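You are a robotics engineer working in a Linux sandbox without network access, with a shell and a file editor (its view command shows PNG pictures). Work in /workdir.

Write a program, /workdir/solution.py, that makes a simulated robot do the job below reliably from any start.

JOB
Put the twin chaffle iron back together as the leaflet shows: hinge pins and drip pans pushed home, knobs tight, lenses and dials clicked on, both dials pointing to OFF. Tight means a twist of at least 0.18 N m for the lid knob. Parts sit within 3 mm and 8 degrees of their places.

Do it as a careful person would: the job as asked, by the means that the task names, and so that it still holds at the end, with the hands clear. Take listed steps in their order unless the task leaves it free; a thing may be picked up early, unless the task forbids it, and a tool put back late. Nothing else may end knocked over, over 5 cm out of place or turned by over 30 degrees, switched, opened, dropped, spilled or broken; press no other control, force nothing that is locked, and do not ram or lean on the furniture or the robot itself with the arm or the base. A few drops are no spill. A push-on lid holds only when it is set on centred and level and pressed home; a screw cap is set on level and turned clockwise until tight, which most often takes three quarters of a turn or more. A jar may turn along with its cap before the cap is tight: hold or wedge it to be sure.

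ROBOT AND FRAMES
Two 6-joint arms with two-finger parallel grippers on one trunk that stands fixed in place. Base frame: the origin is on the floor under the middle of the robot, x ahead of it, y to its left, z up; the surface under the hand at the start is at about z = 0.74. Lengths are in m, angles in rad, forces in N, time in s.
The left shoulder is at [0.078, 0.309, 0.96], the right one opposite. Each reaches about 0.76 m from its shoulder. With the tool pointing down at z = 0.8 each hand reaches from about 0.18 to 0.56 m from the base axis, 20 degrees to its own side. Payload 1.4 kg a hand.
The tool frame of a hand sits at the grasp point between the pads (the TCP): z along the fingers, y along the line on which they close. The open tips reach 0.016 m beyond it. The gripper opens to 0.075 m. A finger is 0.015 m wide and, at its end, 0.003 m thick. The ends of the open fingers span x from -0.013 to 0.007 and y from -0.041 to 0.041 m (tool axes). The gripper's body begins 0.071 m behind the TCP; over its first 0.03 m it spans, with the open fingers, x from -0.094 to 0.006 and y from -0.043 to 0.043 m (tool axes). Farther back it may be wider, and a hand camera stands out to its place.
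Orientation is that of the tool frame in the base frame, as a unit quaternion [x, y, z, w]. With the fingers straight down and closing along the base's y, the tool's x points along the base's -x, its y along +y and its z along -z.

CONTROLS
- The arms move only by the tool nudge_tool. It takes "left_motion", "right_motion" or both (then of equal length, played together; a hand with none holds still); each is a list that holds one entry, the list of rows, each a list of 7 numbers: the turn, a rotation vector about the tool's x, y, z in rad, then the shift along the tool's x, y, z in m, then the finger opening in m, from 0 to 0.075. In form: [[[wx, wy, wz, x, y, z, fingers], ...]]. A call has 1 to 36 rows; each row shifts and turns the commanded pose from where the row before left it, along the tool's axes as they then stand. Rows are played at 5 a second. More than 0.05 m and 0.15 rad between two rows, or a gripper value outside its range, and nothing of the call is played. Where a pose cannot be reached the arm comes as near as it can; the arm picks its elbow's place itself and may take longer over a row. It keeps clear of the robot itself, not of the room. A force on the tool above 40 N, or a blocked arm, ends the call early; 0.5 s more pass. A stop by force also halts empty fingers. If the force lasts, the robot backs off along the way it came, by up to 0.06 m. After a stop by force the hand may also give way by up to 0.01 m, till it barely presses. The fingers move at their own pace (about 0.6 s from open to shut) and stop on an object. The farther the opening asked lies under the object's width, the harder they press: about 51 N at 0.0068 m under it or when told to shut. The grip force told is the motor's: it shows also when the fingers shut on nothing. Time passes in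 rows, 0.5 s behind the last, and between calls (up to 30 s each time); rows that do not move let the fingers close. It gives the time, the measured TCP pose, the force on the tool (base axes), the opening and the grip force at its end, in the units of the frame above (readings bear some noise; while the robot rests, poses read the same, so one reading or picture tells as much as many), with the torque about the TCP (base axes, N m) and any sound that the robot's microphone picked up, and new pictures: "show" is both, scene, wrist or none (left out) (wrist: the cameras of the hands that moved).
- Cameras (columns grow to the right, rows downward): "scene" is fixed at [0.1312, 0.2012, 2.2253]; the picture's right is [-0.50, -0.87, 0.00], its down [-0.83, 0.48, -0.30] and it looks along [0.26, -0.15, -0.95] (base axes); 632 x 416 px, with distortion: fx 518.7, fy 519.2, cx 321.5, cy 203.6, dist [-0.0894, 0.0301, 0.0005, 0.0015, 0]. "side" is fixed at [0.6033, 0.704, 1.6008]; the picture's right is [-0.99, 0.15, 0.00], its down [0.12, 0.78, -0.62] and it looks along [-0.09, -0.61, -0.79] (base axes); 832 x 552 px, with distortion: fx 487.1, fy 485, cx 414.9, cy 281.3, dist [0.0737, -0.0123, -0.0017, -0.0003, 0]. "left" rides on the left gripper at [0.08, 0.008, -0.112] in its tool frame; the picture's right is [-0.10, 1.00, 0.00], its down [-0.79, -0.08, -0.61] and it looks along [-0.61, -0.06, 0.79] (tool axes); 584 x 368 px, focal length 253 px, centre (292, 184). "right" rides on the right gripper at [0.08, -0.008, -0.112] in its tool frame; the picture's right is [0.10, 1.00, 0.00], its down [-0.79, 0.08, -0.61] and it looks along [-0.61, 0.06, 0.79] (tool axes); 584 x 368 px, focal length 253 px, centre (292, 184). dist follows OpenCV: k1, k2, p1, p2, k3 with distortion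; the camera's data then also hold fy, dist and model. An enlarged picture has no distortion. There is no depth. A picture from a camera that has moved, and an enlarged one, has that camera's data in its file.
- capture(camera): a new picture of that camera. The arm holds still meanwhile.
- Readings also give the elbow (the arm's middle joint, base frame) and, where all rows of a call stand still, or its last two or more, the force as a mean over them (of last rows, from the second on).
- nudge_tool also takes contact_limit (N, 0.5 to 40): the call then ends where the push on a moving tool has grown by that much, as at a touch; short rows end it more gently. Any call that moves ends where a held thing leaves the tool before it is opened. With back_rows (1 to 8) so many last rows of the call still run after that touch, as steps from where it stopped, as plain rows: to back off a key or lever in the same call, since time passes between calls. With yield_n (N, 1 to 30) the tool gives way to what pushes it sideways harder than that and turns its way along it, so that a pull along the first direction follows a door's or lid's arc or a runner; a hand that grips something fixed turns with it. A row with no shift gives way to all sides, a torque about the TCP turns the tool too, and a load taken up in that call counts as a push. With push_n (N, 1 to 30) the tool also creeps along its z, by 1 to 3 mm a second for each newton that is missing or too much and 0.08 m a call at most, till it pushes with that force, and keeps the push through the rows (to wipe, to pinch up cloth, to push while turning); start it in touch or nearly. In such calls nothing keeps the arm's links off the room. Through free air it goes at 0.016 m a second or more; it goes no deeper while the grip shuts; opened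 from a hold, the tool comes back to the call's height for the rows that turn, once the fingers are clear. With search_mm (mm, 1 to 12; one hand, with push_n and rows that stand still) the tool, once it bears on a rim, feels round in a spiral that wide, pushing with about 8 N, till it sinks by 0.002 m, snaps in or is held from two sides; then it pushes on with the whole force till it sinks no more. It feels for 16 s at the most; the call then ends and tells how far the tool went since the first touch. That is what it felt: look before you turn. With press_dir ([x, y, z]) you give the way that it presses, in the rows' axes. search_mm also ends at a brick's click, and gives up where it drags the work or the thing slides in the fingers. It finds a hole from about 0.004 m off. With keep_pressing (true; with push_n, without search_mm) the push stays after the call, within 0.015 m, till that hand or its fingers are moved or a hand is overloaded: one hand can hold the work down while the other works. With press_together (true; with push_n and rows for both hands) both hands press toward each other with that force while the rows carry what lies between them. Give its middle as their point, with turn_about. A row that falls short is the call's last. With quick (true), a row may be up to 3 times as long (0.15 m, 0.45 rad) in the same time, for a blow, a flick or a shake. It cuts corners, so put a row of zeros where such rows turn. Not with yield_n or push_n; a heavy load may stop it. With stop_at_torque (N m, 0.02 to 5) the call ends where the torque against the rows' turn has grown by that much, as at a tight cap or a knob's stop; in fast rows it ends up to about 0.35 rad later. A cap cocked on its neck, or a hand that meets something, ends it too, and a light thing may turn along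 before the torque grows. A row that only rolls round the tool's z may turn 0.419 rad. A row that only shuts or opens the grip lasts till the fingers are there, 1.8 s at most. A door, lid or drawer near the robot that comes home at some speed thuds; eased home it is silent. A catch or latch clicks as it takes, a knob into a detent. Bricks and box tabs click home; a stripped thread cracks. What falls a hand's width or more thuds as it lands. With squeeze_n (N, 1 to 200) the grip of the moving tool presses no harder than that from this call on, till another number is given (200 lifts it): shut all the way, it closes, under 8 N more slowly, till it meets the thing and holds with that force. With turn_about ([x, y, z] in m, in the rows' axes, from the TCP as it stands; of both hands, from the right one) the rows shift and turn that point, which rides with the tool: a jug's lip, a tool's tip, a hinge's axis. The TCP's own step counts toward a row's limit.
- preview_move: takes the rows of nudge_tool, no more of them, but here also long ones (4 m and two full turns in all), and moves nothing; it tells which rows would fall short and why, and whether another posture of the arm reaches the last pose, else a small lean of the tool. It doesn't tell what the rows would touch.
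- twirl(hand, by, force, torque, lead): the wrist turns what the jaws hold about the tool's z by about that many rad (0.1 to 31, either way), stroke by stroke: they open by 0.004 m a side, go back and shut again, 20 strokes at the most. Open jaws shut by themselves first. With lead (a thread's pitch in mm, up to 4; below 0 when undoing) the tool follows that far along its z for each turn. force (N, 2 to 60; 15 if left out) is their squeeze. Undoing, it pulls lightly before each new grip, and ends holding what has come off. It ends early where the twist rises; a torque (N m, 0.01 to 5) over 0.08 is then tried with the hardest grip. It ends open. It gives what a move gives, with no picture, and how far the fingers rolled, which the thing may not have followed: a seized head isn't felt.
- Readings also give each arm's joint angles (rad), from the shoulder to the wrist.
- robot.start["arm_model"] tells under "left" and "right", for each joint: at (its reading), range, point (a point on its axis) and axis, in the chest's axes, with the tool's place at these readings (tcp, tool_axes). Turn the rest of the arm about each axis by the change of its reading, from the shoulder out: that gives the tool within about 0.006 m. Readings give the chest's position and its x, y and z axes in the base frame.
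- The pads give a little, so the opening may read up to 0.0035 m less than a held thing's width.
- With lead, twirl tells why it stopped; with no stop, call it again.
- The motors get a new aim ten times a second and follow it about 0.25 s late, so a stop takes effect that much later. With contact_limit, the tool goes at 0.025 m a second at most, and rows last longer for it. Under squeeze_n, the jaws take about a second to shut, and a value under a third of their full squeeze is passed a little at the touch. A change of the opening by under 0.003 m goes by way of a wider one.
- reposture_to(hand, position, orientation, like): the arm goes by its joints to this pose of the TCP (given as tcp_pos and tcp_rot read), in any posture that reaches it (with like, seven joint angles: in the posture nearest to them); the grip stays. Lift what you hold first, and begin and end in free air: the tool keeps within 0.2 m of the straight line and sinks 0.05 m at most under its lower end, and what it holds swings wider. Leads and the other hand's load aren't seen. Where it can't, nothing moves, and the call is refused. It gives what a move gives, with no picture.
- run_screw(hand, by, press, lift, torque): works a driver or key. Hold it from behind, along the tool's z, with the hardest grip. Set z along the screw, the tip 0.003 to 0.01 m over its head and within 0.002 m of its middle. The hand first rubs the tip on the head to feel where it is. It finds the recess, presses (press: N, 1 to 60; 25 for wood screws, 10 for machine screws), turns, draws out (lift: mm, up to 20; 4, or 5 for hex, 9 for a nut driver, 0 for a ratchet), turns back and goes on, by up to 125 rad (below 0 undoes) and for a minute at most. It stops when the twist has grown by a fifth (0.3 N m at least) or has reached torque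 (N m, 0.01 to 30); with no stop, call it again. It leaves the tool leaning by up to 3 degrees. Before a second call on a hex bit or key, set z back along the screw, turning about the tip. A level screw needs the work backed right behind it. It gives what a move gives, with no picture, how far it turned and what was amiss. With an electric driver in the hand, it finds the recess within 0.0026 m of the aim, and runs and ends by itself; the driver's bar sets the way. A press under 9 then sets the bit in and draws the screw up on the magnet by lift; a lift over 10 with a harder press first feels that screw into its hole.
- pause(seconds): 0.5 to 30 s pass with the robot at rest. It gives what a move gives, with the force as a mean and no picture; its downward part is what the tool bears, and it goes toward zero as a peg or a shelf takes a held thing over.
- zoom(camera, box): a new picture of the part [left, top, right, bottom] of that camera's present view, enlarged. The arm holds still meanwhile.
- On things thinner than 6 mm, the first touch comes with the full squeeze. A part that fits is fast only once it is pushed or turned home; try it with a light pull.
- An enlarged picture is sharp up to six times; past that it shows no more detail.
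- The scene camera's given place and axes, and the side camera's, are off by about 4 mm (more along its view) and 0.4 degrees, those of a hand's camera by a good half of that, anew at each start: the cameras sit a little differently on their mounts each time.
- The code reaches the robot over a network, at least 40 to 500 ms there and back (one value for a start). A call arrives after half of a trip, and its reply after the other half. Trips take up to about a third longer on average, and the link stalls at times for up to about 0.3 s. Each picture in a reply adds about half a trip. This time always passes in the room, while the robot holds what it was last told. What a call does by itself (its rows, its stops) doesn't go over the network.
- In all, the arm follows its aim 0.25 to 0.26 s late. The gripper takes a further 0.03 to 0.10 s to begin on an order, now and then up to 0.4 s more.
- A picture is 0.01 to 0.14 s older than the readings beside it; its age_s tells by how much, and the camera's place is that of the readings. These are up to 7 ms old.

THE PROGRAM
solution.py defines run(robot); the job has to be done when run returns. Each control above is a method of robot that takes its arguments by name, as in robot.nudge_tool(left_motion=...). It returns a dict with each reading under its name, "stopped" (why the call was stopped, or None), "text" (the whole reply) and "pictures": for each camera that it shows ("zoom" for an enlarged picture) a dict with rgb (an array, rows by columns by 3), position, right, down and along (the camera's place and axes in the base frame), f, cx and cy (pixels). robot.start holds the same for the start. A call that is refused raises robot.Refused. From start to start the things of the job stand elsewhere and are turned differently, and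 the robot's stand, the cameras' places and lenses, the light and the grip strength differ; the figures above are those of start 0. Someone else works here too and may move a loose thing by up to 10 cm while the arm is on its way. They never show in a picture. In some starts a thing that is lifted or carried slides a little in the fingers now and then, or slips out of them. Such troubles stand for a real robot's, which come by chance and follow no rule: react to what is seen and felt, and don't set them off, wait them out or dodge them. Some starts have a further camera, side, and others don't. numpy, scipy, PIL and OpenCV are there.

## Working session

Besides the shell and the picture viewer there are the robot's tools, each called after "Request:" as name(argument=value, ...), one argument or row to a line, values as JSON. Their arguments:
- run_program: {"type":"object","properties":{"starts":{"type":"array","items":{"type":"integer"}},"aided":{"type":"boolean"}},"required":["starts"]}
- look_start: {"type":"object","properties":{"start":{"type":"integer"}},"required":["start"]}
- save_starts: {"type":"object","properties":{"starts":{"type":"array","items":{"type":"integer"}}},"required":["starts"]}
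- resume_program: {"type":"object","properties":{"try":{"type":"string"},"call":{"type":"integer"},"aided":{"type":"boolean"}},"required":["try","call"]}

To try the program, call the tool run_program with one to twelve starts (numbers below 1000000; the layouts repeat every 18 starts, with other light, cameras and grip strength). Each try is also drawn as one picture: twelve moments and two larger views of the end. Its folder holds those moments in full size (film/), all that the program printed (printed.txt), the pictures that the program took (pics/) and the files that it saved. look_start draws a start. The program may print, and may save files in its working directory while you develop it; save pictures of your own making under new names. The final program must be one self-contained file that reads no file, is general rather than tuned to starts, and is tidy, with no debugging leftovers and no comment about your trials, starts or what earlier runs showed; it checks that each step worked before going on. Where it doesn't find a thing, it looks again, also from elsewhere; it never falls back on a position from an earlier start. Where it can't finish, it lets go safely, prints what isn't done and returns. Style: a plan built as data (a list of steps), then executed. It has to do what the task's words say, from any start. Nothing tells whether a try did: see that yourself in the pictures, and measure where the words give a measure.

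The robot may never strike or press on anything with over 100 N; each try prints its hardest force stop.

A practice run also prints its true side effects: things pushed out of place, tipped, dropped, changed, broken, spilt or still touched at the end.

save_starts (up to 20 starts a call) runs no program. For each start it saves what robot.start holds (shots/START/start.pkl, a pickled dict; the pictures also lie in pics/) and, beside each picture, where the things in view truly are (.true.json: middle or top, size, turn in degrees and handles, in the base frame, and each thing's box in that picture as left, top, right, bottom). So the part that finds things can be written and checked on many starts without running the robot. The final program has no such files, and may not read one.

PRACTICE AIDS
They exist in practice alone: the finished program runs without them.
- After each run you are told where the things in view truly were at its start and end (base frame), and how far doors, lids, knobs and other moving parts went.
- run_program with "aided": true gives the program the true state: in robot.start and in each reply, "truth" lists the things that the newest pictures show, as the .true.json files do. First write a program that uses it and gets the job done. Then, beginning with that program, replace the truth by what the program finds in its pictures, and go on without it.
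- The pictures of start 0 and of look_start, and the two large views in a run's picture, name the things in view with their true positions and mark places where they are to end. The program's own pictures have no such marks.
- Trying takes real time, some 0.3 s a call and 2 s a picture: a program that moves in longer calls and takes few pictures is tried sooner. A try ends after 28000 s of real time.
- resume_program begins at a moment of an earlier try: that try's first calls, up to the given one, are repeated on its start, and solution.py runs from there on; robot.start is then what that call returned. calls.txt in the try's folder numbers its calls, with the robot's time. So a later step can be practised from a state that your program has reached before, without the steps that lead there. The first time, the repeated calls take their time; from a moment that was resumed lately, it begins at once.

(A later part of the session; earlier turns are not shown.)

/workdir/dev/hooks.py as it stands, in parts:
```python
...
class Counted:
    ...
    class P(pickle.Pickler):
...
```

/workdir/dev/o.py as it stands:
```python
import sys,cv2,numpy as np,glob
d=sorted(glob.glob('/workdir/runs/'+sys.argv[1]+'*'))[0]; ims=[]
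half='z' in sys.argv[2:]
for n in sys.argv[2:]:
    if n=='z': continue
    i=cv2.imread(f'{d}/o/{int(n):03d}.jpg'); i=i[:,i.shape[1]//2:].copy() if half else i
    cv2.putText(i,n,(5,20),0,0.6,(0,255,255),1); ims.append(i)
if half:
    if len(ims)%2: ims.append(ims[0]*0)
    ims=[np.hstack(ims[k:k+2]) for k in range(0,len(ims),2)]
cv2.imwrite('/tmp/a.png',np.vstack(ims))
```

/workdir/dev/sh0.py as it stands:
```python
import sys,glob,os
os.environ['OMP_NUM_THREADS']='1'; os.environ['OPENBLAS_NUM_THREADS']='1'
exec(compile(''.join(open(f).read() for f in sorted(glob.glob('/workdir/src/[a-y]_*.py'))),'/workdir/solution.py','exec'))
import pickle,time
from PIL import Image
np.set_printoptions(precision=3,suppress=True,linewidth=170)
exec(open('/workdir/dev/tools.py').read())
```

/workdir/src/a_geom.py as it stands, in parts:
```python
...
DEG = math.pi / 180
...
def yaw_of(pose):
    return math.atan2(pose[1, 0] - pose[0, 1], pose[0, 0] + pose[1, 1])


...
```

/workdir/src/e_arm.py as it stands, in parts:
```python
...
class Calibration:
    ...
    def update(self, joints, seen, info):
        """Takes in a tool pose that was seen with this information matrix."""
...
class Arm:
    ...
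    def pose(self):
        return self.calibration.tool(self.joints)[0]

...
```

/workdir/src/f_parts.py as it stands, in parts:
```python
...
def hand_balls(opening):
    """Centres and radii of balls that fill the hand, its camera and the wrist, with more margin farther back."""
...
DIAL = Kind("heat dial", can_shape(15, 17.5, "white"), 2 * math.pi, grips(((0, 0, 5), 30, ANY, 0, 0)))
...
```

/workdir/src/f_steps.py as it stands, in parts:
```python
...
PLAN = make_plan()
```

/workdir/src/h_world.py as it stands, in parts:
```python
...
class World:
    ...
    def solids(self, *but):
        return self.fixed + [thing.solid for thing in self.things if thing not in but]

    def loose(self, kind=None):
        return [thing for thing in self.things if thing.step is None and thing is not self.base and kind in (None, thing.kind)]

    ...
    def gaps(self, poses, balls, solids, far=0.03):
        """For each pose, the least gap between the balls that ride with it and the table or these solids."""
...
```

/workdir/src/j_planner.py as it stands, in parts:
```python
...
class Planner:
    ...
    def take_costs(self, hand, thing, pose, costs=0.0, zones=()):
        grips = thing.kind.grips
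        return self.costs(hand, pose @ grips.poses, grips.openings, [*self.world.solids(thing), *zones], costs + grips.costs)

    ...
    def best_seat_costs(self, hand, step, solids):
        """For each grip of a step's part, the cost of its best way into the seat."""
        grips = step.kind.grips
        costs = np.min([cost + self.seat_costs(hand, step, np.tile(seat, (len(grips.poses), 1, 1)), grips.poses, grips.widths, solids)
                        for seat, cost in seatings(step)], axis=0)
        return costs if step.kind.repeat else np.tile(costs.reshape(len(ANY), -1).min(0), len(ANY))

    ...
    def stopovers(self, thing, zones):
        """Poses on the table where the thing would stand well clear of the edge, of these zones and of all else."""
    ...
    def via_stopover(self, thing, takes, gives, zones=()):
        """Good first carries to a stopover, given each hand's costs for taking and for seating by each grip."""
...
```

```bash
cd /workdir; cat src/b_shape_core.py src/c_fit.py; sed -n 1,125p src/a_geom.py
```

```text
# ---------------------------------------------------------------- shapes

def around(radius, z, count, x=0.0, y=0.0):
    angle = (np.arange(count) + 0.5) * 2 * math.pi / count
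    return np.c_[x + radius * np.cos(angle), y + radius * np.sin(angle), np.full(count, z)]


def mesh(*axes):
    return np.stack(np.meshgrid(*axes, indexing="ij"), -1).reshape(-1, len(axes)).astype(float)


class Shape:
    """A thing in its own frame, given in mm: solids that hide and block, edges and coloured spots that show."""
    SKIN = 0.35 * MM

    def __init__(self, spacing):
        self.spacing = spacing
        self.tubes, self.blocks, self.corners, self.barrels, self.rims = [], [], [], [], []
        self.marks, self.spots = np.zeros((0, 7)), {}

    @property
    def hull(self):
        return np.vstack(self.corners)

    @property
    def radius(self):
        return np.linalg.norm(self.hull[:, :2], axis=1).max()

    def tube(self, x, y, inner, outer, low, high):
        self.tubes.append(np.array([x, y, inner, outer, low, high]) * MM)
        self.corners.append(np.vstack([around(outer, z, 16, x, y) for z in (low, high)]) * MM)

    def solid(self, corners):
        """The convex body with these corners."""
        self.corners.append(np.reshape(corners, (-1, 3)) * MM)
        faces = np.unique(ConvexHull(self.corners[-1]).equations.round(7), axis=0)
        self.blocks.append((faces[:, :3], -faces[:, 3]))
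        return np.array(corners, float)

    def block(self, xs, ys, zs):
        return self.solid([[(xs[i], ys[j], z) for i, j in ((0, 0), (1, 0), (1, 1), (0, 1))] for z in zs])

    def paint(self, colour, points):
        self.spots[colour] = np.vstack([self.spots.get(colour, np.zeros((0, 3))), np.reshape(points, (-1, 3)) * MM])

    def mark(self, points, tangents, weight):
        self.marks = np.vstack([self.marks, np.c_[points * MM, tangents, np.full(len(points), weight)]])

    def stroke(self, start, end, weight=1.0):
        start, end = np.array(start, float), np.array(end, float)
        count = max(2, round(np.linalg.norm(end - start) / self.spacing))
        share = (np.arange(count)[:, None] + 0.8) / (count + 0.6)
        self.mark(start + share * (end - start), np.tile(unit(end - start), (count, 1)), weight)

    def frame(self, ends, weight=1.0):
        """Marks all edges of a prism."""
        for i in range(len(ends[0])):
            self.stroke(ends[0][i], ends[1][i], weight)
            for end in ends:
                self.stroke(end[i - 1], end[i], weight)

    def circle(self, centre, radius, weight=1.0, axis=2):
        count = max(8, round(2 * math.pi * radius / self.spacing))
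        angle = np.arange(count) * 2 * math.pi / count
        radial = np.roll(np.c_[np.zeros(count), np.cos(angle), np.sin(angle)], axis, 1)
        self.mark(np.array(centre) + radius * radial, np.cross(np.eye(3)[axis], radial), weight)

    def barrel(self, start, end, radius, end_radius=None, weight=1.0):
        """A round surface whose outline depends on where it is seen from."""
        ends = np.array([start, end], float) * MM
        count = max(2, round(np.linalg.norm(ends[1] - ends[0]) / (self.spacing * MM)))
        self.barrels.append((ends, radius * MM, (radius if end_radius is None else end_radius) * MM, weight, count))

    def rounded(self, centre, radius, fillet, weight=1.0):
        """A rounded rim (a torus about z) whose outline depends on where it is seen from."""
        count = max(8, round(2 * math.pi * (radius + abs(fillet)) / self.spacing))
        self.rims.append((np.array(centre) * MM, radius * MM, fillet * MM, weight, count))

    def edges(self, eye):
        marks = [self.marks]
        for (start, end), first, last, weight, count in self.barrels:
            axis = unit(end - start)
            toward = unit(eye - start - axis * ((eye - start) @ axis))
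            sine = min(first / max((eye - start) @ toward, 1e-6), 0.9)
            share = (np.arange(count)[:, None] + 0.8) / (count + 0.6)
            for hand in (1, -1):
                out = hand * np.cross(axis, toward) * math.sqrt(1 - sine ** 2) + toward * sine
                a, b = start + first * out, end + last * out
                marks.append(np.c_[a + share * (b - a), np.tile(np.r_[unit(b - a), weight], (count, 1))])
        for centre, radius, fillet, weight, count in self.rims:
            angle = np.arange(count) * 2 * math.pi / count
            radial = np.c_[np.cos(angle), np.sin(angle), np.zeros(count)]
            tangent, core = np.cross(UP, radial), centre + radius * radial
            out = unit(np.cross(tangent, eye - core))
            out *= np.sign((out * radial).sum(1, keepdims=True) + 1e-9)
            marks.append(np.c_[core + fillet * out, tangent, np.full(count, weight)])
        marks = np.vstack(marks)
        return marks[:, :3], marks[:, 3:6], marks[:, 6]

    def hides(self, points, eye):
        """Which of the points a solid hides from the eye."""
        way = eye - points
        way = np.where(np.abs(way) < 1e-9, 1e-9, way)
        hidden = np.zeros(len(points), bool)
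        for normals, limits in self.blocks:
            rate = way @ normals.T
            cross = (limits - self.SKIN - points @ normals.T) / np.where(np.abs(rate) < 1e-12, 1e-12, rate)
            hidden |= np.where(rate < 0, cross, 0).max(1, initial=0) < np.where(rate > 0, cross, 1).min(1, initial=1)
        level = (way[:, :2] ** 2).sum(1)
        for x, y, inner, outer, low, high in self.tubes:
            offset = points[:, :2] - (x, y)
            middle = -(offset * way[:, :2]).sum(1) / level
            miss = (offset ** 2).sum(1) / level - middle ** 2
            half = np.sqrt(np.maximum((outer - self.SKIN) ** 2 / level - miss, 0))
            a, b = (low + self.SKIN - points[:, 2]) / way[:, 2], (high - self.SKIN - points[:, 2]) / way[:, 2]
            enter = np.maximum(np.maximum(np.minimum(a, b), middle - half), 0)
            leave = np.minimum(np.minimum(np.maximum(a, b), middle + half), 1)
            bore = np.sqrt(np.maximum((inner + self.SKIN) ** 2 / level - miss, 0)) * (inner > 0)
            hidden |= (enter < leave) & ((enter < middle - bore) | (leave > middle + bore))
        return hidden


    def distance(self, points):
        """How far the points lie outside the solids, or a little less."""
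        best = np.full(len(points), np.inf)
        for normals, limits in self.blocks:
            best = np.minimum(best, (points @ normals.T - limits).max(1))
        for x, y, inner, outer, low, high in self.tubes:
            radius = np.hypot(points[:, 0] - x, points[:, 1] - y)
            aside = np.maximum(radius - outer, inner - radius if inner else -1)
            above = np.maximum(points[:, 2] - high, low - points[:, 2])
            best = np.minimum(best, np.where((aside > 0) & (above > 0), np.hypot(aside, above), np.maximum(aside, above)))
        return best

# ---------------------------------------------------------------- pictures and edge fitting

class View:
    """A picture without distortion and the pose of its camera (axes: right, down, along)."""

    def __init__(self, picture, pose=None):
        self.rgb = np.ascontiguousarray(picture["rgb"], np.uint8)
        self.focal = float(picture["f"])
        self.centre = np.array([picture["cx"], picture["cy"]], float) - 0.5
        self.size = np.array(self.rgb.shape[1::-1])
        self.pose = given_pose(picture) if pose is None else pose

    def project(self, points):
        local = apply(inverse(self.pose), points)
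        depth = np.maximum(local[..., 2], 1e-3)
        return local[..., :2] / depth[..., None] * self.focal + self.centre, depth

    def motion(self, points):
        """Pixels per metre for small moves of the points."""
        pixels, depth = self.project(points)
        axes = self.pose[:3, :3].T
        slope = (pixels - self.centre) / self.focal
        return (axes[:2] - slope[..., None] * axes[2]) * (self.focal / depth)[..., None, None]

    def rays(self, pixels):
        slope = (np.asarray(pixels, float) - self.centre) / self.focal
        return np.concatenate([slope, np.ones(slope.shape[:-1] + (1,))], -1) @ self.pose[:3, :3].T

    def on_plane(self, pixels, height):
        rays = self.rays(pixels)
        return self.pose[:3, 3] + rays * (height - self.pose[2, 3]) / np.minimum(rays[..., 2:], -1e-6)

    def inside(self, pixels, border=0):
        return np.all((pixels >= border) & (pixels <= self.size - 1 - border), -1)

    def covered(self, solids, margin=0):
        """A mask of the pixels that these shapes, each with its pose, cover."""
        mask = np.zeros(self.size[::-1], np.uint8)
        for shape, pose in solids:
            for corners in shape.corners:
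                pixels, depth = self.project(apply(pose, corners))
                if depth.max() > 0.01:
                    hull = cv2.convexHull(np.clip(pixels, -2e4, 2e4).astype(np.int32))
                    cv2.fillConvexPoly(mask, hull, 255)
        return cv2.dilate(mask, np.ones((2 * margin + 1,) * 2, np.uint8))


def given_pose(picture):
    axes = np.column_stack([picture[k] for k in ("right", "down", "along")]).astype(float)
    left, _, right = np.linalg.svd(axes)
    pose = shift(np.asarray(picture["position"], float))
    pose[:3, :3] = left @ right
    return pose


def tone(rgb):
    """Channels in which a step between two dark surfaces counts about as much as between bright ones."""
    root = np.sqrt(rgb.astype(np.float32) + 4)
    return cv2.transform(root, np.array([[0.33, 0.34, 0.33], [0.5, 0, -0.5], [-0.35, 0.7, -0.35]], np.float32))


@dataclass
class Fit:
    """A fitted pose, its covariance, the share of the expected edges that was seen, and their number."""
    pose: np.ndarray
    cover: np.ndarray
    seen: float
    count: int


class EdgeSet:
    """The edges of a shape that one view should show at a pose."""
    HALF_STEP = 0.35

    def __init__(self, view, shape, pose, others):
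        eye = view.pose[:3, 3]
        points, tangents, self.weight = shape.edges(apply(inverse(pose), eye))
        self.local = points
        points, tangents = apply(pose, points), tangents @ pose[:3, :3].T
        pixels, depth = view.project(points)
        keep = view.inside(pixels, 3) & (depth > 0.02)
        for solid, place in [(shape, pose), *others]:
            back = inverse(place)
            keep[keep] = ~solid.hides(apply(back, points[keep]), apply(back, eye))
        motion = view.motion(points)
        along = np.einsum("nij,nj->ni", motion, tangents)
        length = np.linalg.norm(along, axis=1) * depth / view.focal
        keep &= length > 0.2
        along = unit(along[keep])
        self.view, self.local, self.pixels, self.depth = view, self.local[keep], pixels[keep], depth[keep]
        self.weight = self.weight[keep] * np.minimum(length[keep], 1)
        self.along, self.normal = along, along[:, ::-1] * (1, -1)
        self.slope = motion[keep] @ lever(points[keep] - pose[:3, 3])

    def scorer(self, blur, reach):
        """A function that rates twists by how well the edges then lie on steps in the picture."""
        low = np.maximum(self.pixels.min(0) - reach - 4 * blur, 0).astype(int)
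        high = np.minimum(self.pixels.max(0) + reach + 4 * blur + 1, self.view.size).astype(int)
        scale = min(1.0, 1.2 / blur)
        crop = tone(self.view.rgb[low[1]:high[1], low[0]:high[0]])
        size = np.maximum(np.round((high - low) * scale).astype(int), 2)
        crop = cv2.GaussianBlur(cv2.resize(crop, tuple(size), interpolation=cv2.INTER_AREA), (0, 0), 0.9)
        du, dv = cv2.Sobel(crop, -1, 1, 0, scale=0.3), cv2.Sobel(crop, -1, 0, 1, scale=0.3)
        tensor = np.dstack([(du * du).sum(2), 2 * (du * dv).sum(2), (dv * dv).sum(2)])
        pick = slice(None, None, max(1, len(self.pixels) // 160))
        scale = size / (high - low)
        start = ((self.pixels[pick] - low + 0.5) * scale - 0.5).astype(np.float32)
        slope = (self.slope[pick] * scale[:, None]).astype(np.float32)
        nx, ny = self.normal[pick].T
        form = np.stack([nx * nx - ny * ny, 2 * nx * ny, ny * ny - nx * nx], -1).astype(np.float32)
        weight = self.weight[pick] * len(self.pixels) / len(start)

        def rate(twists):
            at = start + (twists.astype(np.float32) @ slope.reshape(-1, 6).T).reshape(len(twists), -1, 2)
            power = np.einsum("snk,nk->sn", cv2.remap(tensor, at, None, cv2.INTER_LINEAR), form)
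            step = np.sqrt(np.maximum(power, 0))
            return (step / (step + 2 * self.HALF_STEP)) @ weight
        return rate

    def steps(self, reach):
        """Offsets (pixels along the normals) and strengths of the steps near each edge point."""
        stride = max(0.75, self.view.focal / self.depth.mean() * 0.1 * MM)
        offsets = np.arange(-math.ceil(reach / stride) - 3, math.ceil(reach / stride) + 4) * stride
        line_up = self.pixels[:, None] + offsets[:, None] * self.normal[:, None]
        profile = 0
        for aside in (-2, -1, 0, 1, 2):
            at = (line_up + aside * stride * self.along[:, None]).astype(np.float32)
            sample = cv2.remap(self.view.rgb, at, None, cv2.INTER_LINEAR, borderMode=cv2.BORDER_REPLICATE)
            profile = profile + 0.2 * sample.astype(np.float32)
        toned = tone(profile)
        step = np.linalg.norm(toned[:, 3:-1] + toned[:, 4:] - toned[:, 1:-3] - toned[:, :-4], axis=2) / 2
        sharp = np.linalg.norm(2 * (profile[:, 3:-1] - profile[:, 1:-3]) + profile[:, 4:] - profile[:, :-4], axis=2)
        before, here, after = sharp[:, :-2], sharp[:, 1:-1], sharp[:, 2:]
        peak = (here > before) & (here >= after)
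        fine = 0.5 * (before - after) / np.minimum(before - 2 * here + after, -1e-6)
        step = step[:, 1:-1]
        return offsets[3:-3] + np.where(peak, fine, 0) * stride, peak * step ** 2 / (step ** 2 + self.HALF_STEP ** 2)


def search_pose(sets, cover):
    """The twist within the prior that lays the edges best on the pictures, found by sampling."""
    random = np.random.default_rng(0)
    values, vectors = np.linalg.eigh(cover)
    root = vectors * np.sqrt(np.maximum(values, 0))
    total = sum(s.weight.sum() for s in sets)
    reaches = [np.sqrt((np.einsum("nij,jk->nik", s.slope, root) ** 2).sum((1, 2))).mean() for s in sets]
    best, width = np.zeros((1, 6)), 1.2
    for share in (0.25, 0.12, 0.06):
        raters = [s.scorer(max(1.0, r * share), 3 * r) for s, r in zip(sets, reaches)]
        for _ in range(2):
            draws = np.vstack([best, best[random.integers(len(best), size=300)] + width * random.normal(size=(300, 6))])
            score = sum(rate(draws @ root.T) for rate in raters) / total - 0.002 * (draws ** 2).sum(1)
            best, width = draws[np.argsort(-score)[:12]], width * 0.55
    return root @ best[0]


def fit_pose(views, shape, prior, cover, others=()):
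    """Fits a shape's pose to its edges in the views, from a prior pose with this twist covariance.

    The shape's size is a little unsure, the more so the less of it shows, so a part of what looks like a move
    along the view is not believed.
    """
    def edge_sets():
        sets = [EdgeSet(view, shape, pose, others) for view in views]
        return [s for s in sets if len(s.pixels) >= 4]

    pose = prior
    sets = edge_sets()
    showing = np.vstack([s.local for s in sets] or [shape.hull])
    extent = np.clip(2.0 * showing.std(0).max(), 0.4 * shape.radius, shape.radius)
    sizing = np.r_[apply(prior, showing.mean(0)) - views[0].pose[:3, 3], 0, 0, 0] * 0.2 * MM * shape.radius / extent ** 2
    believed, cover = cover, cover + np.outer(sizing, sizing)
    known = np.linalg.inv(cover)
    if sets:
        pose = twisted(pose, search_pose(sets, cover))
        sets = edge_sets()
    info, seen, count = known, 0.0, 0
    for gates in ((0.9, 0.7, 0.5), (0.45, 0.3, 0.25, 0.25)):
        if not sets:
            break
        offset, twist, found = twist_between(prior, pose), np.zeros(6), []
        for s in sets:
            per_mm = np.maximum(s.view.focal / s.depth * MM, 2.4)[:, None]
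            found.append((np.einsum("ni,nij->nj", s.normal, s.slope), per_mm, *s.steps(2.5 * gates[0] * per_mm.mean())))
        for gate in gates:
            info, pull, hit = known.copy(), -known @ offset, 0.0
            for s, (slope, per_mm, offsets, strength) in zip(sets, found):
                trust = strength * np.exp(-0.5 * ((offsets - (slope @ twist)[:, None]) / (gate * per_mm)) ** 2)
                rows, choice = np.arange(len(trust)), trust.argmax(1)
                weight = s.weight * trust[rows, choice]
                hit += weight.sum()
                weight = weight / (0.3 * per_mm[:, 0]) ** 2
                info += slope.T @ (slope * weight[:, None])
                pull += slope.T @ (weight * offsets[rows, choice])
            twist = np.linalg.solve(info, pull)
        pose = twisted(pose, twist)
        seen, count = hit / sum(s.weight.sum() for s in sets), sum(len(s.pixels) for s in sets)
        if gates[-1] > 0.25:
            sets = edge_sets()
    return Fit(twisted(prior, believed @ known @ twist_between(prior, pose)), np.linalg.inv(info), seen, count)

"""Puts the twin chaffle iron together as its leaflet shows.

The scene camera maps the table top and finds the parts. The speckles of that map and the
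edges of the iron tell each hand camera where it truly is, which corrects the arms' readings.
Every part is measured in the fingers, set in place by feel, and looked at afterwards.
"""
import contextlib
import itertools
import math
from dataclasses import dataclass, field

import cv2
import numpy as np
from scipy.spatial import ConvexHull

cv2.setNumThreads(1)

MM = 1e-3
DEG = math.pi / 180
TABLE = 0.74
UP = np.array([0.0, 0.0, 1.0])


class Setback(Exception):
    """A move or a check did not come off; the step may be tried anew."""


# ---------------------------------------------------------------- poses

def unit(v):
    v = np.asarray(v, float)
    return v / np.maximum(np.linalg.norm(v, axis=-1, keepdims=True), 1e-12)


def wrap(angle):
    return (angle + math.pi) % (2 * math.pi) - math.pi


def rotation(vector):
    return cv2.Rodrigues(np.asarray(vector, float).reshape(3, 1))[0]


def rotation_vector(matrix):
    sine = 0.5 * np.array([matrix[2, 1] - matrix[1, 2], matrix[0, 2] - matrix[2, 0], matrix[1, 0] - matrix[0, 1]])
    size, cosine = np.linalg.norm(sine), 0.5 * (np.trace(matrix) - 1)
    if cosine < -0.9:
        return cv2.Rodrigues(np.ascontiguousarray(matrix))[0].ravel()
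    return sine * (math.atan2(size, cosine) / size if size > 1e-12 else 1.0)


def turn(axis, angle):
    """4 x 4 turns about the x, y or z axis (0, 1, 2), for one angle or an array of them."""
    angle = np.asarray(angle, float)
    out = np.zeros(angle.shape + (4, 4))
    i, j = (axis + 1) % 3, (axis + 2) % 3
    out[..., axis, axis] = out[..., 3, 3] = 1
    out[..., i, i] = out[..., j, j] = np.cos(angle)
    out[..., j, i] = np.sin(angle)
    out[..., i, j] = -out[..., j, i]
    return out


def shift(x, y=None, z=None):
    out = np.eye(4)
    out[:3, 3] = x if y is None else (x, y, z)
    return out


def flat_pose(x, y, z, yaw):
    """An upright pose, or an array of them."""
    out = turn(2, yaw + 0 * (x + y + z))
    out[..., 0, 3], out[..., 1, 3], out[..., 2, 3] = x, y, z
    return out


def inverse(pose):
    out = np.eye(4)
    out[:3, :3] = pose[:3, :3].T
    out[:3, 3] = -pose[:3, :3].T @ pose[:3, 3]
    return out


def apply(pose, points):
    """Points moved by one pose, or a row of points for each of an array of poses."""
    if pose.ndim == 2:
        return np.asarray(points, float) @ pose[:3, :3].T + pose[:3, 3]
    return points @ pose[..., :3, :3].swapaxes(-1, -2) + pose[..., None, :3, 3]


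def yaw_of(pose):
    return math.atan2(pose[1, 0] - pose[0, 1], pose[0, 0] + pose[1, 1])


def tilt_of(pose):
    return math.acos(min(1.0, max(-1.0, pose[2, 2])))


def twisted(pose, twist):
    """The pose shifted by twist[:3] and turned about its own origin by twist[3:], in outer axes."""
    out = pose.copy()
    out[:3, :3] = rotation(twist[3:]) @ pose[:3, :3]
    out[:3, 3] += twist[:3]
    return out


def twist_between(start, end):
    return np.r_[end[:3, 3] - start[:3, 3], rotation_vector(end[:3, :3] @ start[:3, :3].T)]


def lever(arms):
    """Matrices that take a twist about an origin to the motion of points at these offsets."""
    arms = np.asarray(arms, float)
    out = np.zeros(arms.shape[:-1] + (3, 6))
    for i in range(3):
        j, k = (i + 1) % 3, (i + 2) % 3
        out[..., i, i] = 1
        out[..., i, 3 + j] = arms[..., k]
        out[..., i, 3 + k] = -arms[..., j]
    return out


def carry_twist(offset):
    """Takes a twist about one origin to the same motion about an origin at this offset."""
    out = np.eye(6)
    out[:3] = lever(offset)
```

```bash
cd /workdir; for r in 027_start2 030_start2; do echo == $r; grep -B4 -A4 "left the tool" runs/$r/log.txt | grep -v TRUTH-ODD | cut -c1-200; done; sed -n 68,80p runs/031_start13/calls.txt; ls runs/031_start13/pics | tail -70 | head -30; for s in 0 3 5; do grep -c . runs/030_start$s/log.txt; grep -E "wide|SETBACK" runs/030_start$s/log.txt | cut -c1-150; done
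```

```text
== 027_start2
  offset [-7.3  0.6 -4. ] [ 0.3 -0. ] 0.2
MOVE t=2170 lid knob (left) ('left', np.float64(0.5), [0.514, 0.008], 'grip', 154, 'tilt', 35, False)
 base #72 base seen=0.23 n=338 shows=None d [ 0.7 -4.   0.1  0.  -0.   0.2] sd [0.1 0.2 0.2]
  SETBACK lid knob (left) the base is not where it was
    follow l t=2201 n=62 err [ 65.9  49.8  33.7 -24.4  13.4 -71.3] lag [0. 0. 0. 0. 0. 0.] F [ 3. -4.  1.] w=0.1 stopped in row 30 (left hand): the held thing left the tool; the commanded pose is now 
== 030_start2
 seated #166 lid knob seen=0.78 n=224 shows=None d [-0.2  1.2 -1.5  0.1  0.4  0. ] sd [0.1 0.4 0.2]
  turn 36 0.43 28.9 [ 0.7 -1.8 -0.6 -0.2 -0.1  2.4] [-3.4, -2.4, 0.8]
   REACH ["right hand out of reach, approached as far as the arm can: row 1 (row 1: the arm can't take that pose from this posture; short by 0.0 m and 0.052 rad)"]
 seated #168 lid knob seen=0.73 n=222 shows=None d [-0.2  1.  -1.5  0.4  0.6  0. ] sd [0.1 0.4 0.3]
    press r t=1820 n=28 err [  9.9   5.4   6.9  -2.1  -2.7 110.8] lag [0. 0. 0. 0. 0. 0.] F [ 1.  0. -0.] w=2.1 stopped in row 8 (right hand): the held thing left the tool; the commanded pose is now t
  SETBACK fit the lid knob (right) the right arm was stopped: stopped in row 8 (right hand): the held thing left the tool; the commanded pose is now the measured one t=1820 call=787
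  survey [('base', [0.519, -0.079]), ('drip pan', [0.635, -0.31]), ('drip pan', [0.672, 0.262]), ('heat dial', [0.315, -0.28]), ('heat dial', [0.313, -0.172]), ('lamp lens', [0.362, 0.057]), ('lamp le
  glance []
  stroke right 4.7 15
 seated #170 lid knob seen=0.72 n=214 shows=None d [-1.2 -2.  -1.1 -0.4 -0.2  0. ] sd [0.1 0.4 0.2]
--
 seated #172 lid knob seen=0.67 n=208 shows=None d [ 0.5  1.7  1.7 -1.1  0.   0. ] sd [0.1 0.5 0.1]
  turn 24 0.11 28.1 [-4.9  4.1  0.2  0.1  1.2  1.2] [-3.5, -1.8, 3.0]
  turn 24 0.28 29.2 [ 1.2 -2.2 -0.5 -0.8 -0.1  0.6] [-2.0, -4.6, 0.0]
 seated #174 lid knob seen=0.65 n=204 shows=None d [-0.   0.6 -0.9  0.1  0.2 -0. ] sd [0.1 0.5 0.1]
    press r t=1947 n=28 err [14.4 -9.3 10.8 -1.4 -4.2 43.9] lag [0. 0. 0. 0. 0. 0.] F [3. 1. 0.] w=0.0 stopped in row 21 (right hand): the held thing left the tool; the commanded pose is now the measu
  SETBACK fit the lid knob (right) the right arm was stopped: stopped in row 21 (right hand): the held thing left the tool; the commanded pose is now the measured one t=1947 call=841
  survey [('base', [0.518, -0.079]), ('drip pan', [0.635, -0.31]), ('drip pan', [0.672, 0.262]), ('heat dial', [0.315, -0.28]), ('heat dial', [0.313, -0.172]), ('lamp lens', [0.362, 0.057]), ('lamp le
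  glance []
  stroke right 4.6 11
 seated #176 lid knob seen=0.62 n=228 shows=None d [ 2.2 -3.4 -3.6  2.3  0.7 -0. ] sd [0.3 0.3 0.4]
--
  turn 12 0.14 29.2 [-2.8  2.1 -1.3  0.3  0.5  1. ] [-4.6, -2.2, 0.7]
 seated #178 lid knob seen=0.73 n=236 shows=None d [-0.5  1.6  1.5 -1.4 -0.4  0. ] sd [0.3 0.3 0.2]
  turn 24 0.24 28.9 [-2.1  0.2 -0.4 -0.5  0.7  1.4] [-4.9, -2.1, 0.2]
 seated #180 lid knob seen=0.76 n=236 shows=None d [-0.  -0.2 -0.9  0.  -0.1  0. ] sd [0.3 0.2 0.2]
    press r t=2042 n=20 err [ 14.8 -15.6   3.7  -3.3  -2.8  20.9] lag [0. 0. 0. 0. 0. 0.] F [ 2. -1.  1.] w=0.0 stopped in row 18 (right hand): the held thing left the tool; the commanded pose is now 
  SETBACK fit the lid knob (right) the right arm was stopped: stopped in row 18 (right hand): the held thing left the tool; the commanded pose is now the measured one t=2042 call=886
  survey [('base', [0.518, -0.079]), ('drip pan', [0.635, -0.31]), ('drip pan', [0.672, 0.262]), ('heat dial', [0.315, -0.28]), ('heat dial', [0.313, -0.172]), ('lamp lens', [0.362, 0.057]), ('lamp le
  glance []
  stroke right 6.4 9
 seated #182 lid knob seen=0.61 n=232 shows=None d [-1.1 -0.2  0.5 -0.  -1.2  0. ] sd [0.1 0.4 0.2]
68 162.1 s capture
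69 162.7 s zoom
70 165.7 s nudge_tool
71 167.3 s nudge_tool
72 167.5 s capture
73 168.0 s zoom
74 170.4 s nudge_tool
75 175.0 s nudge_tool
76 176.0 s nudge_tool
77 177.1 s nudge_tool
78 179.8 s nudge_tool
79 188.0 s nudge_tool
80 192.1 s nudge_tool
144_scene.json
144_scene.png
145_scene.json
145_scene.png
146_zoom.json
146_zoom.png
147_zoom.json
147_zoom.png
148_zoom.json
148_zoom.png
149_zoom.json
149_zoom.png
150_zoom.json
150_zoom.png
151_zoom.json
151_zoom.png
152_zoom.json
152_zoom.png
153_zoom.json
153_zoom.png
154_zoom.json
154_zoom.png
155_scene.json
155_scene.png
156_scene.json
156_scene.png
157_zoom.json
157_zoom.png
158_zoom.json
158_zoom.png
445
  SETBACK fit the hinge pin (left) the left arm was stopped: stopped in row 4 (left hand): the arm was blocked (hand on something outside); the comman
614
  SETBACK fit the heat dial (right) the heat dial (right) cannot be put in from this grip t=2869 call=1193
  SETBACK fit the drip pan (right) there is no way to bring the drip pan (right) to its seat t=3630 call=1590
470
  SETBACK fit the drip pan (right) the right arm was stopped: stopped in row 5 (right hand): the arm was blocked (hand on something outside); the comm
  SETBACK fit the drip pan (right) the right arm was stopped: stopped in row 5 (right hand): the arm was blocked (hand on something outside); the comm
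```

View /workdir/runs/031_start13/film/07_202s.png

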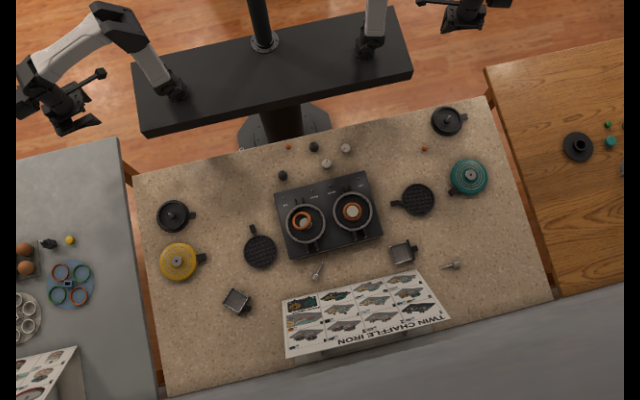

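```bash
cd /workdir; for s in 4 7 9 10; do echo == $s; grep -E "^  (drag|short|dragged) |MOVE t=[0-9]+ (base|aside)|DRAG|  press " runs/031_start$s/log.txt | cut -c1-170 | head -16; done; cat > dev/q1.py <<'E'
from sh0 import *
import sh0, builtins
sh0.note=lambda *a:None
def load(run,k):
    d={k:v for k,v in vars(sh0).items() if isinstance(v,Kind) or (isinstance(v,type))}
    d.update({f'step{i}':s for i,s in enumerate(PLAN)}); d['robot']=None
    class U(pickle.Unpickler):
        def persistent_load(self,k): return d[k]
    job,_=U(open(f'/workdir/runs/{run}/s{k}.pkl','rb')).load()
    return job
if __name__=='__main__':
    J=load('031_start4',16); P=J.planner; st=PLAN[14]; print(st)
    for h in J.hands:
        g=st.kind.grips; tools=J.world.base.pose@st.seat@g.poses
        room=h.calibration.room(tools); c=P.best_seat_costs(h,st,J.world.solids())
        i=np.argsort(c)[:8]; print(h.name,i,c[i],room[i], J.world.gaps(tools[i],hand_balls(0.036),J.world.solids())*1e3)
E
cd dev && python3 q1.py
```

```text
== 4
MOVE t=187 base ('right', 11.9, [0.593, -0.058], 'DRAG', 38, 'tilt', 50, [0.57, -0.06])
  drag 42.9 54.0 [-19.5   1.1   0. ]
  short [-12.5  -1.   -0. ]
  short [-6.2 -0.4 -0. ]
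  dragged [-9.3  0.5  2.6  0.5 -5.9  0. ]
== 7
MOVE t=205 base ('right', 30.9, [0.523, -0.117], 'DRAG', 12, 'tilt', 25, [0.46, -0.18])
MOVE t=205 aside lower plate ('right', 8.4, [0.455, -0.347], 'grip', 10, 'tilt', 15, [0.46, -0.4])
  drag 43.2 54.0 [-60.7 -59.8   0. ]
  short [-10.7 -13.8  -0. ]
  short [ 2.6 -1.  -0. ]
  dragged [-62.2 -55.8   2.3   2.6  -2.3   0.8]
MOVE t=1929 drip pan (right) ('left', 32.0, [0.786, 0.209], 'DRAG', 10459, 'tilt', 60, [0.69, 0.22])
  drag 2.1 18.0 [-99.2  12.5   0. ]
  short [-1.9 -0.4  0. ]
  dragged [-97.5  13.7  -0.7   0.1  -0.3   0. ]
== 9
MOVE t=194 base ('left', 35.5, [0.53, -0.003], 'DRAG', 14, 'tilt', 35, [0.51, 0.12])
MOVE t=194 aside lower plate ('left', 9.3, [0.503, 0.249], 'grip', 10, 'tilt', 15, [0.32, 0.2])
MOVE t=259 aside heat dial ('right', 9.1, [0.377, -0.018], 'grip', 574, 'tilt', 0, [0.28, 0.0])
  drag 42.9 54.0 [-20.  120.2   0. ]
    press l t=350 n=21 err [16.7 -0.3 11.6  1.2 -2.1  3.5] lag [0. 0. 0. 0. 0. 0.] F [-2.  2. -0.] w=0.2 stopped in row 15 (left hand): the held thing left the tool; the 
MOVE t=365 base ('left', 25.9, [0.519, 0.04], 'DRAG', 19, 'tilt', 60, [0.5, 0.12])
  drag 42.9 54.0 [-20.  80.   0.]
    press l t=416 n=15 err [24.2 -9.1 15.8  0.9 -3.1  5.2] lag [0. 0. 0. 0. 0. 0.] F [-1.  1. -0.] w=0.1 stopped in row 8 (left hand): the held thing left the tool; the c
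MOVE t=432 base ('left', 25.3, [0.512, 0.05], 'DRAG', 10, 'tilt', 15, [0.51, 0.11])
  drag 43.2 54.0 [ 0. 60.  0.]
  short [-0.6 23.3 -0. ]
  short [-1.2  1.  -0. ]
  dragged [ 0.8 53.6  3.7 -3.9 -1.5 -1.5]
MOVE t=1993 drip pan (right) ('right', 23.8, [0.751, -0.317], 'DRAG', 19454, 'tilt', 50, [0.65, -0.31])
  drag 1.7 18.0 [-100.     2.4    0. ]
  short [-1.5 -0.9  0. ]
== 10
MOVE t=170 base ('right', 32.1, [0.535, -0.119], 'DRAG', 11, 'tilt', 20, [0.48, -0.06])
MOVE t=170 aside lid knob ('right', 8.7, [0.363, -0.05], 'grip', 199, 'tilt', 15, [0.3, -0.12])
MOVE t=214 aside heat dial ('right', 9.3, [0.368, -0.108], 'grip', 574, 'tilt', 0, [0.26, -0.07])
MOVE t=242 aside hinge pin ('left', 11.4, [0.388, 0.035], 'grip', 7, 'tilt', 0, [0.34, 0.1])
  drag 43.5 54.0 [-59.9  59.9   0. ]
  short [-16.6  12.9  -0. ]
  short [-3.4  1.6 -0. ]
  dragged [-56.5  55.1   0.4  -2.2  -3.4  -2.5]
    press r t=1107 n=18 err [-19.8  13.3  -2.5   1.    4.    3.5] lag [0. 0. 0. 0. 0. 0.] F [-0.  3.  2.] w=8.3 stopped in row 19 (right hand): the held thing left the to
MOVE t=2035 drip pan (right) ('left', 18.4, [0.677, 0.153], 'DRAG', 21721, 'tilt', 45, [0.58, 0.18])
  drag 1.8 30.0 [-97.3  23.2   0. ]
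  short [-1.7  0.2  0. ]
  dragged [-95.6  22.4  -0.5   0.1  -0.2  -0.1]
heat dial (left)
left [292 313 314 293 312 353 332 291] [ 1.951  2.575  2.595  3.359  6.618 10.844 15.172 30.814] [0.175 0.307 0.436 0.298 0.157 0.072 0.056 0.033] [2.04  1.158 1.122 1.122 0.63  0.72  0.734 4.803]
right [0 1 2 3 4 5 6 7] [inf inf inf inf inf inf inf inf] [-0.59  -0.576 -0.567 -0.562 -0.561 -0.564 -0.571 -0.58 ] [-14.066  -9.91   -5.901  -2.068   0.289   2.302   4.527   4.964]
```

```bash
cd /workdir/dev; cat > q2.py <<'E'
from q1 import *
J=load('031_start4',16); P=J.planner; st=PLAN[14]; W=J.world
things=W.loose(DIAL)
for t in things:
    gives={h:P.best_seat_costs(h,st,W.solids(t)) for h in J.hands}
    takes={h:P.take_costs(h,t,t.pose) for h in J.hands}
    print(t.pose[:2,3],yaw_of(t.pose)/DEG,[(takes[h].min().round(1),(takes[h]+gives[h]).min().round(1)) for h in J.hands])
    t0=time.time(); ms=P.via_stopover(t,takes,gives); print(len(P.stopovers(t,())),time.time()-t0,[(round(m.cost,1),m.stopover[:2,3].round(2).tolist()) for m in sorted(ms,key=lambda m:m.cost)[:5]])
print([ (t.kind.name,t.pose[:3,3].round(3).tolist()) for t in W.things if t.step is None])
E
python3 q2.py; grep -B8 -m1 "cannot be put in" ../runs/031_start4/log.txt | cut -c1-200; grep -A12 "STATE s16" ../runs/031_start4/log.txt | cut -c1-150; sed -n 836,852p ../runs/031_start4/calls.txt | tr '\n' ';'
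```

```text
[0.339 0.175] -5.044585850325952 [(np.float64(0.2), np.float64(inf)), (np.float64(0.4), np.float64(inf))]
700 1.7227771282196045 [(np.float64(20.4), [0.36, 0.1]), (np.float64(20.4), [0.34, 0.15]), (np.float64(20.5), [0.42, 0.18]), (np.float64(20.5), [0.44, 0.15]), (np.float64(20.8), [0.32, 0.08])]
[ 0.324 -0.269] 123.10367286573029 [(np.float64(0.5), np.float64(11.7)), (np.float64(0.2), np.float64(inf))]
700 1.6337480545043945 [(np.float64(20.3), [0.34, -0.2]), (np.float64(20.5), [0.4, -0.22]), (np.float64(20.7), [0.28, -0.25]), (np.float64(20.7), [0.34, -0.2]), (np.float64(21.1), [0.4, -0.22])]
[('base', [0.586, -0.059, 0.74]), ('drip pan', [0.672, 0.177, 0.74]), ('drip pan', [0.664, -0.271, 0.74]), ('heat dial', [0.339, 0.175, 0.74]), ('heat dial', [0.324, -0.269, 0.74])]
  peck [0.  0.  5.3] 0.0 found [-0.4 -0.1  5.1]
  peck [0.1 0.  0. ] 0.0 found [ 0.4 -1.3  1.2]
   TEXT heard: snap
  peck [ 0.4 -1.3  0. ] 3 found [-1.1 -0.9 -1.2]
  weight -0.04
STATE s16 call=835 t=1641 cpu=214
MOVE t=1641 heat dial (left) ('left', 16.5, [0.324, -0.269], 'grip', 353, 'tilt', 50, False)
    look left located=False innov [0. 0. 0. 0. 0. 0.]
  SETBACK fit the heat dial (left) the heat dial (left) cannot be put in from this grip t=1669 call=851
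STATE s16 call=835 t=1641 cpu=214
MOVE t=1641 heat dial (left) ('left', 16.5, [0.324, -0.269], 'grip', 353, 'tilt', 50, False)
    look left located=False innov [0. 0. 0. 0. 0. 0.]
  SETBACK fit the heat dial (left) the heat dial (left) cannot be put in from this grip t=1669 call=851
  weight 0.02
  survey base(586,-60) pan(672,177) pan(664,-270) dial(598,98) dial(339,175)
  TRUTH-ODD twin chaffle iron base [0.573, -0.066, 0.781] yaw 177.0 tilt 0
  TRUTH-ODD heating ring [0.498, -0.077, 0.778] yaw -156.0 tilt 0
  TRUTH-ODD lower waffle plate [0.499, -0.057, 0.792] yaw 177.0 tilt 0
  TRUTH-ODD upper waffle plate [0.497, -0.085, 0.82] yaw 177.0 tilt 0
  TRUTH-ODD teal iron lid [0.65, -0.097, 0.817] yaw 173.0 tilt 0
  TRUTH-ODD hinge pin [0.485, -0.151, 0.811] yaw -3.0 tilt 9
  TRUTH-ODD drip pan [0.657, 0.171, 0.75] yaw -174.0 tilt 0
836 1649.5 s nudge_tool;837 1649.6 s capture;838 1649.9 s zoom;839 1652.4 s nudge_tool;840 1652.5 s capture;841 1652.8 s zoom;842 1655.5 s nudge_tool;843 1656.8 s nudge_tool;844 1658.0 s nudge_tool;845 1659.0 s nudge_tool;846 1659.1 s capture;847 1659.3 s zoom;848 1661.1 s nudge_tool;849 1668.8 s nudge_tool;850 1668.9 s capture;851 1669.1 s zoom;852 1670.3 s nudge_tool;
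```

```bash
cd /workdir; grep -vE "TRUTH-ODD" runs/031_start8/log.txt | awk '/STATE s16 /{f=1} /STATE s18/{f=0} f' | cut -c1-170 | grep -vE "^\s+(peck|turn) " | head -40; echo; grep -vE "TRUTH-ODD" runs/031_start10/log.txt | awk '/STATE s18 /{f=1} /STATE s19/{f=0} f' | cut -c1-110 | awk '!/peck/ || (n++%3==0)' | head -60
```

```text
STATE s16 call=675 t=1468 cpu=167
MOVE t=1468 heat dial (left) ('right', 4.6, [0.285, -0.056], 'grip', 475, 'tilt', 30, False)
 base #182 base seen=0.00 n=0 shows=None d [0. 0. 0. 0. 0. 0.] sd [2.1 2.1 0.4]
  SETBACK fit the heat dial (left) the base is not where it was t=1506 call=695
  weight 0.07
  survey base(477,-167) pan(509,-358) pan(460,5) dial(619,-300)
MOVE t=1544 heat dial (left) ('right', 3.2, [0.619, -0.3], 'grip', 413, 'tilt', 35, False)
   TEXT heard: snap
  weight 0.13
 seated #192 heat dial seen=0.92 n=186 shows=None d [-0.1  0.5  0.2 -0.6 -0.8 -4.5] sd [0.4 0.8 3.2]
  offset heat dial scene [-0. -0.  0.] 0.0 -4.5 0.8
STATE s17 call=751 t=1616 cpu=180
MOVE t=1616 heat dial (right) None
  SETBACK fit the heat dial (right) there is no way to bring the heat dial (right) to its seat t=1616 call=751
  survey base(477,-167) pan(509,-358) pan(460,5) dial(217,-55)
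MOVE t=1616 heat dial (right) ('left', 3.4, [0.217, -0.055], 'grip', 68, 'tilt', 10, False)
   TEXT heard: snap
  weight 0.45
 seated #201 heat dial seen=0.94 n=182 shows=None d [-0.4  0.2 -0.  -0.5 -1.2  0.7] sd [1.2 0.8 3.6]
  offset heat dial scene [ 0. -0.  0.] 0.0 0.7 1.2
 seated #203 heat dial seen=0.95 n=182 shows=None d [-0.4  0.2 -0.1 -0.5 -1.2  0.1] sd [1.2 0.8 3.6]
  offset heat dial scene [-0.  0.  0.] 0.0 0.8 1.2
 seated #205 heat dial seen=0.86 n=214 shows=None d [-0.6 -0.2 -1.3 -0.8  0.4  2.7] sd [0.3 0.3 0.4]
  offset heat dial right [ 0. -0. -0.] 0.0 3.6 0.3

STATE s18 call=859 t=1691 cpu=214
MOVE t=1691 drip pan (left) ('right', 14.8, [0.678, -0.355], 'grip', 15, 'tilt', 40, [0.58, -0.27])
  weight 0.38
MOVE t=1730 drip pan (left) ('right', 6.4, [0.579, -0.274], 'grip', 9, 'tilt', 10, False)
  peck [ 0.  0. 57.] 0.0 found [-17.4  -2.4  52.4]
  peck [ 0.   0.  44.5] 0.0 found [-12.7  -2.6  51. ]
  peck [-6.8 -2.  38.2] 3 found [-14.9  -2.7  34.7]
  peck [ 2.   2.  17.4] 0.0 found [-14.   -1.3  30.4]
  peck [-7.7 -0.7 21.2] 3 found [-17.2  -0.6  19.9]
  peck [-7.7 -1.  21.3] 3 found [-16.5  -1.2  20.6]
  peck [-7.6 -1.4 21.1] 3 found [-16.5  -1.5  20.6]
  peck [-7.4 -0.9 20.5] 3 found [-16.4  -2.1  20. ]
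  peck [-8.  -1.2 20.2] 3 found [-16.   -1.8  19.7]
  peck [-6.7 -1.6 20.3] 3 found [-15.6  -2.3  20.1]
  peck [-7.8 -0.3 19.5] 3 found [-16.3  -0.9  18.5]
  peck [-7.7 -2.  19.9] 3 found [-16.   -1.5  18.8]
  peck [-6.2 -0.8 20.2] 3 found [-15.3  -1.7  18.9]
  peck [-8.6 -0.9 20.2] 3 found [-16.6  -1.2  18.7]
  peck [-6.8 -2.4 20.4] 3 found [-15.7  -1.6  19.4]
  peck [-6.9 -0.1 20.1] 3 found [-15.3  -1.3  19.3]
  peck [-8.3 -1.7 20.6] 3 found [-16.3  -0.7  19. ]
  SETBACK fit the drip pan (left) the drip pan (left) does not go in t=1894 call=962
  wide 0.48 0.68 [-2.9  3.6  2.3  9.4  6.5  0. ]
  weight 0.12
  survey base(482,-64) pan(677,153) pan(282,129)
MOVE t=1933 drip pan (left) ('left', 5.1, [0.282, 0.129], 'grip', 51, 'tilt', 10, False)
  peck [ 0.  0. 45.] 0.0 found [ 2.1  0.3 47.2]
  peck [ 0.   0.  38.1] 0.0 found [ 0.1 -0.5 38.3]
  peck [0.2 0.4 5.5] 0.0 found [0.  0.5 6.1]
  weight 0.18
  push right 0.2 18.6
 seated #239 drip pan seen=0.64 n=352 shows=None d [-0.6  0.4 -0.9 -0.6 -4.   0.1] sd [0.1 0.3 0.3]
  shove 3 [-0.6  2.3  1.1]
  shove 6 [-0.2  3.4  1.2]
  shove 9 [0.2 4.9 1.3]
 seated #241 drip pan seen=0.66 n=306 shows=None d [ 4.8 -0.2 -0.2 -0.6 -1.1  0.4] sd [0.1 0.4 0.4]
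  offset drip pan right [ 0. -0. -0.] 0.0 0.0 0.4
```

```bash
cd /workdir; grep -vE "TRUTH-ODD" runs/031_start10/log.txt | awk '/MOVE t=1730/{f=1} f' | head -14 | cut -c1-150; grep -n "1730\.\|174[0-9]\.\|175[0-9]\.\|176[0-9]\.\|177[0-9]\." runs/031_start10/calls.txt | cut -d: -f2 | tr '\n' ';' | cut -c1-900; ls runs/031_start10/o | tr '\n' ' ' | tail -c 300; ls runs/031_start10/pics | grep -E "^(89[0-9]|90[0-9]|91[0-9])_.*png" | tr '\n' ' '; python3 dev/o.py 031_start8 182
```

```text
MOVE t=1730 drip pan (left) ('right', 6.4, [0.579, -0.274], 'grip', 9, 'tilt', 10, False)
  peck [ 0.  0. 57.] 0.0 found [-17.4  -2.4  52.4]
  peck [ 0.  0. 57.] 0.0 found [-14.7  -2.5  52.4]
  peck [ 0.  0. 57.] 0.0 found [-13.9  -2.5  52.5]
  peck [ 0.   0.  44.5] 0.0 found [-12.7  -2.6  51. ]
  peck [-6.3 -1.3 50. ] 3 found [-15.6  -4.3  39.4]
  peck [ 2.   0.9 27.4] 0.0 found [-13.5  -4.   39.2]
  peck [-6.8 -2.  38.2] 3 found [-14.9  -2.7  34.7]
  peck [ 2.   2.  22.7] 0.0 found [-13.7  -3.4  36.3]
  peck [-6.8 -1.7 35.3] 3 found [-16.4  -0.5  29.4]
  peck [ 2.   2.  17.4] 0.0 found [-14.   -1.3  30.4]
  peck [-7.  -0.7 29.4] 3 found [-17.9  -0.4  20.6]
  peck [2.  2.  8.6] 0.0 found [-15.4  -1.4  22.2]
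  peck [-7.7 -0.7 21.2] 3 found [-17.2  -0.6  19.9]
887 1742.2 s nudge_tool;888 1743.8 s nudge_tool;889 1745.2 s nudge_tool;890 1746.2 s nudge_tool;891 1746.3 s capture;892 1746.7 s zoom;893 1748.4 s nudge_tool;894 1756.7 s nudge_tool;895 1756.7 s capture;896 1757.1 s zoom;897 1760.8 s nudge_tool;898 1762.5 s nudge_tool;899 1764.3 s nudge_tool;900 1764.4 s capture;901 1764.8 s zoom;902 1768.0 s nudge_tool;903 1770.4 s nudge_tool;904 1772.6 s nudge_tool;905 1775.0 s nudge_tool;906 1776.6 s nudge_tool;907 1779.4 s nudge_tool;
jpg 170.jpg 172.jpg 174.jpg 176.jpg 178.jpg 201.jpg 210.jpg 239.jpg 241.jpg 242.jpg 256.jpg 258.jpg 260.jpg 262.jpg 264.jpg 266.jpg 268.jpg 270.jpg 272.jpg 274.jpg 276.jpg 278.jpg 282.jpg 284.jpg 286.jpg 288.jpg 290.jpg 292.jpg 294.jpg 296.jpg 298.jpg 300.jpg 302.jpg 304.jpg 306.jpg 308.jpg 310.jpg 891_left.png 892_zoom.png 897_left.png 898_zoom.png 901_left.png 902_zoom.png 905_left.png 906_zoom.png 916_zoom.png 917_zoom.png 
```

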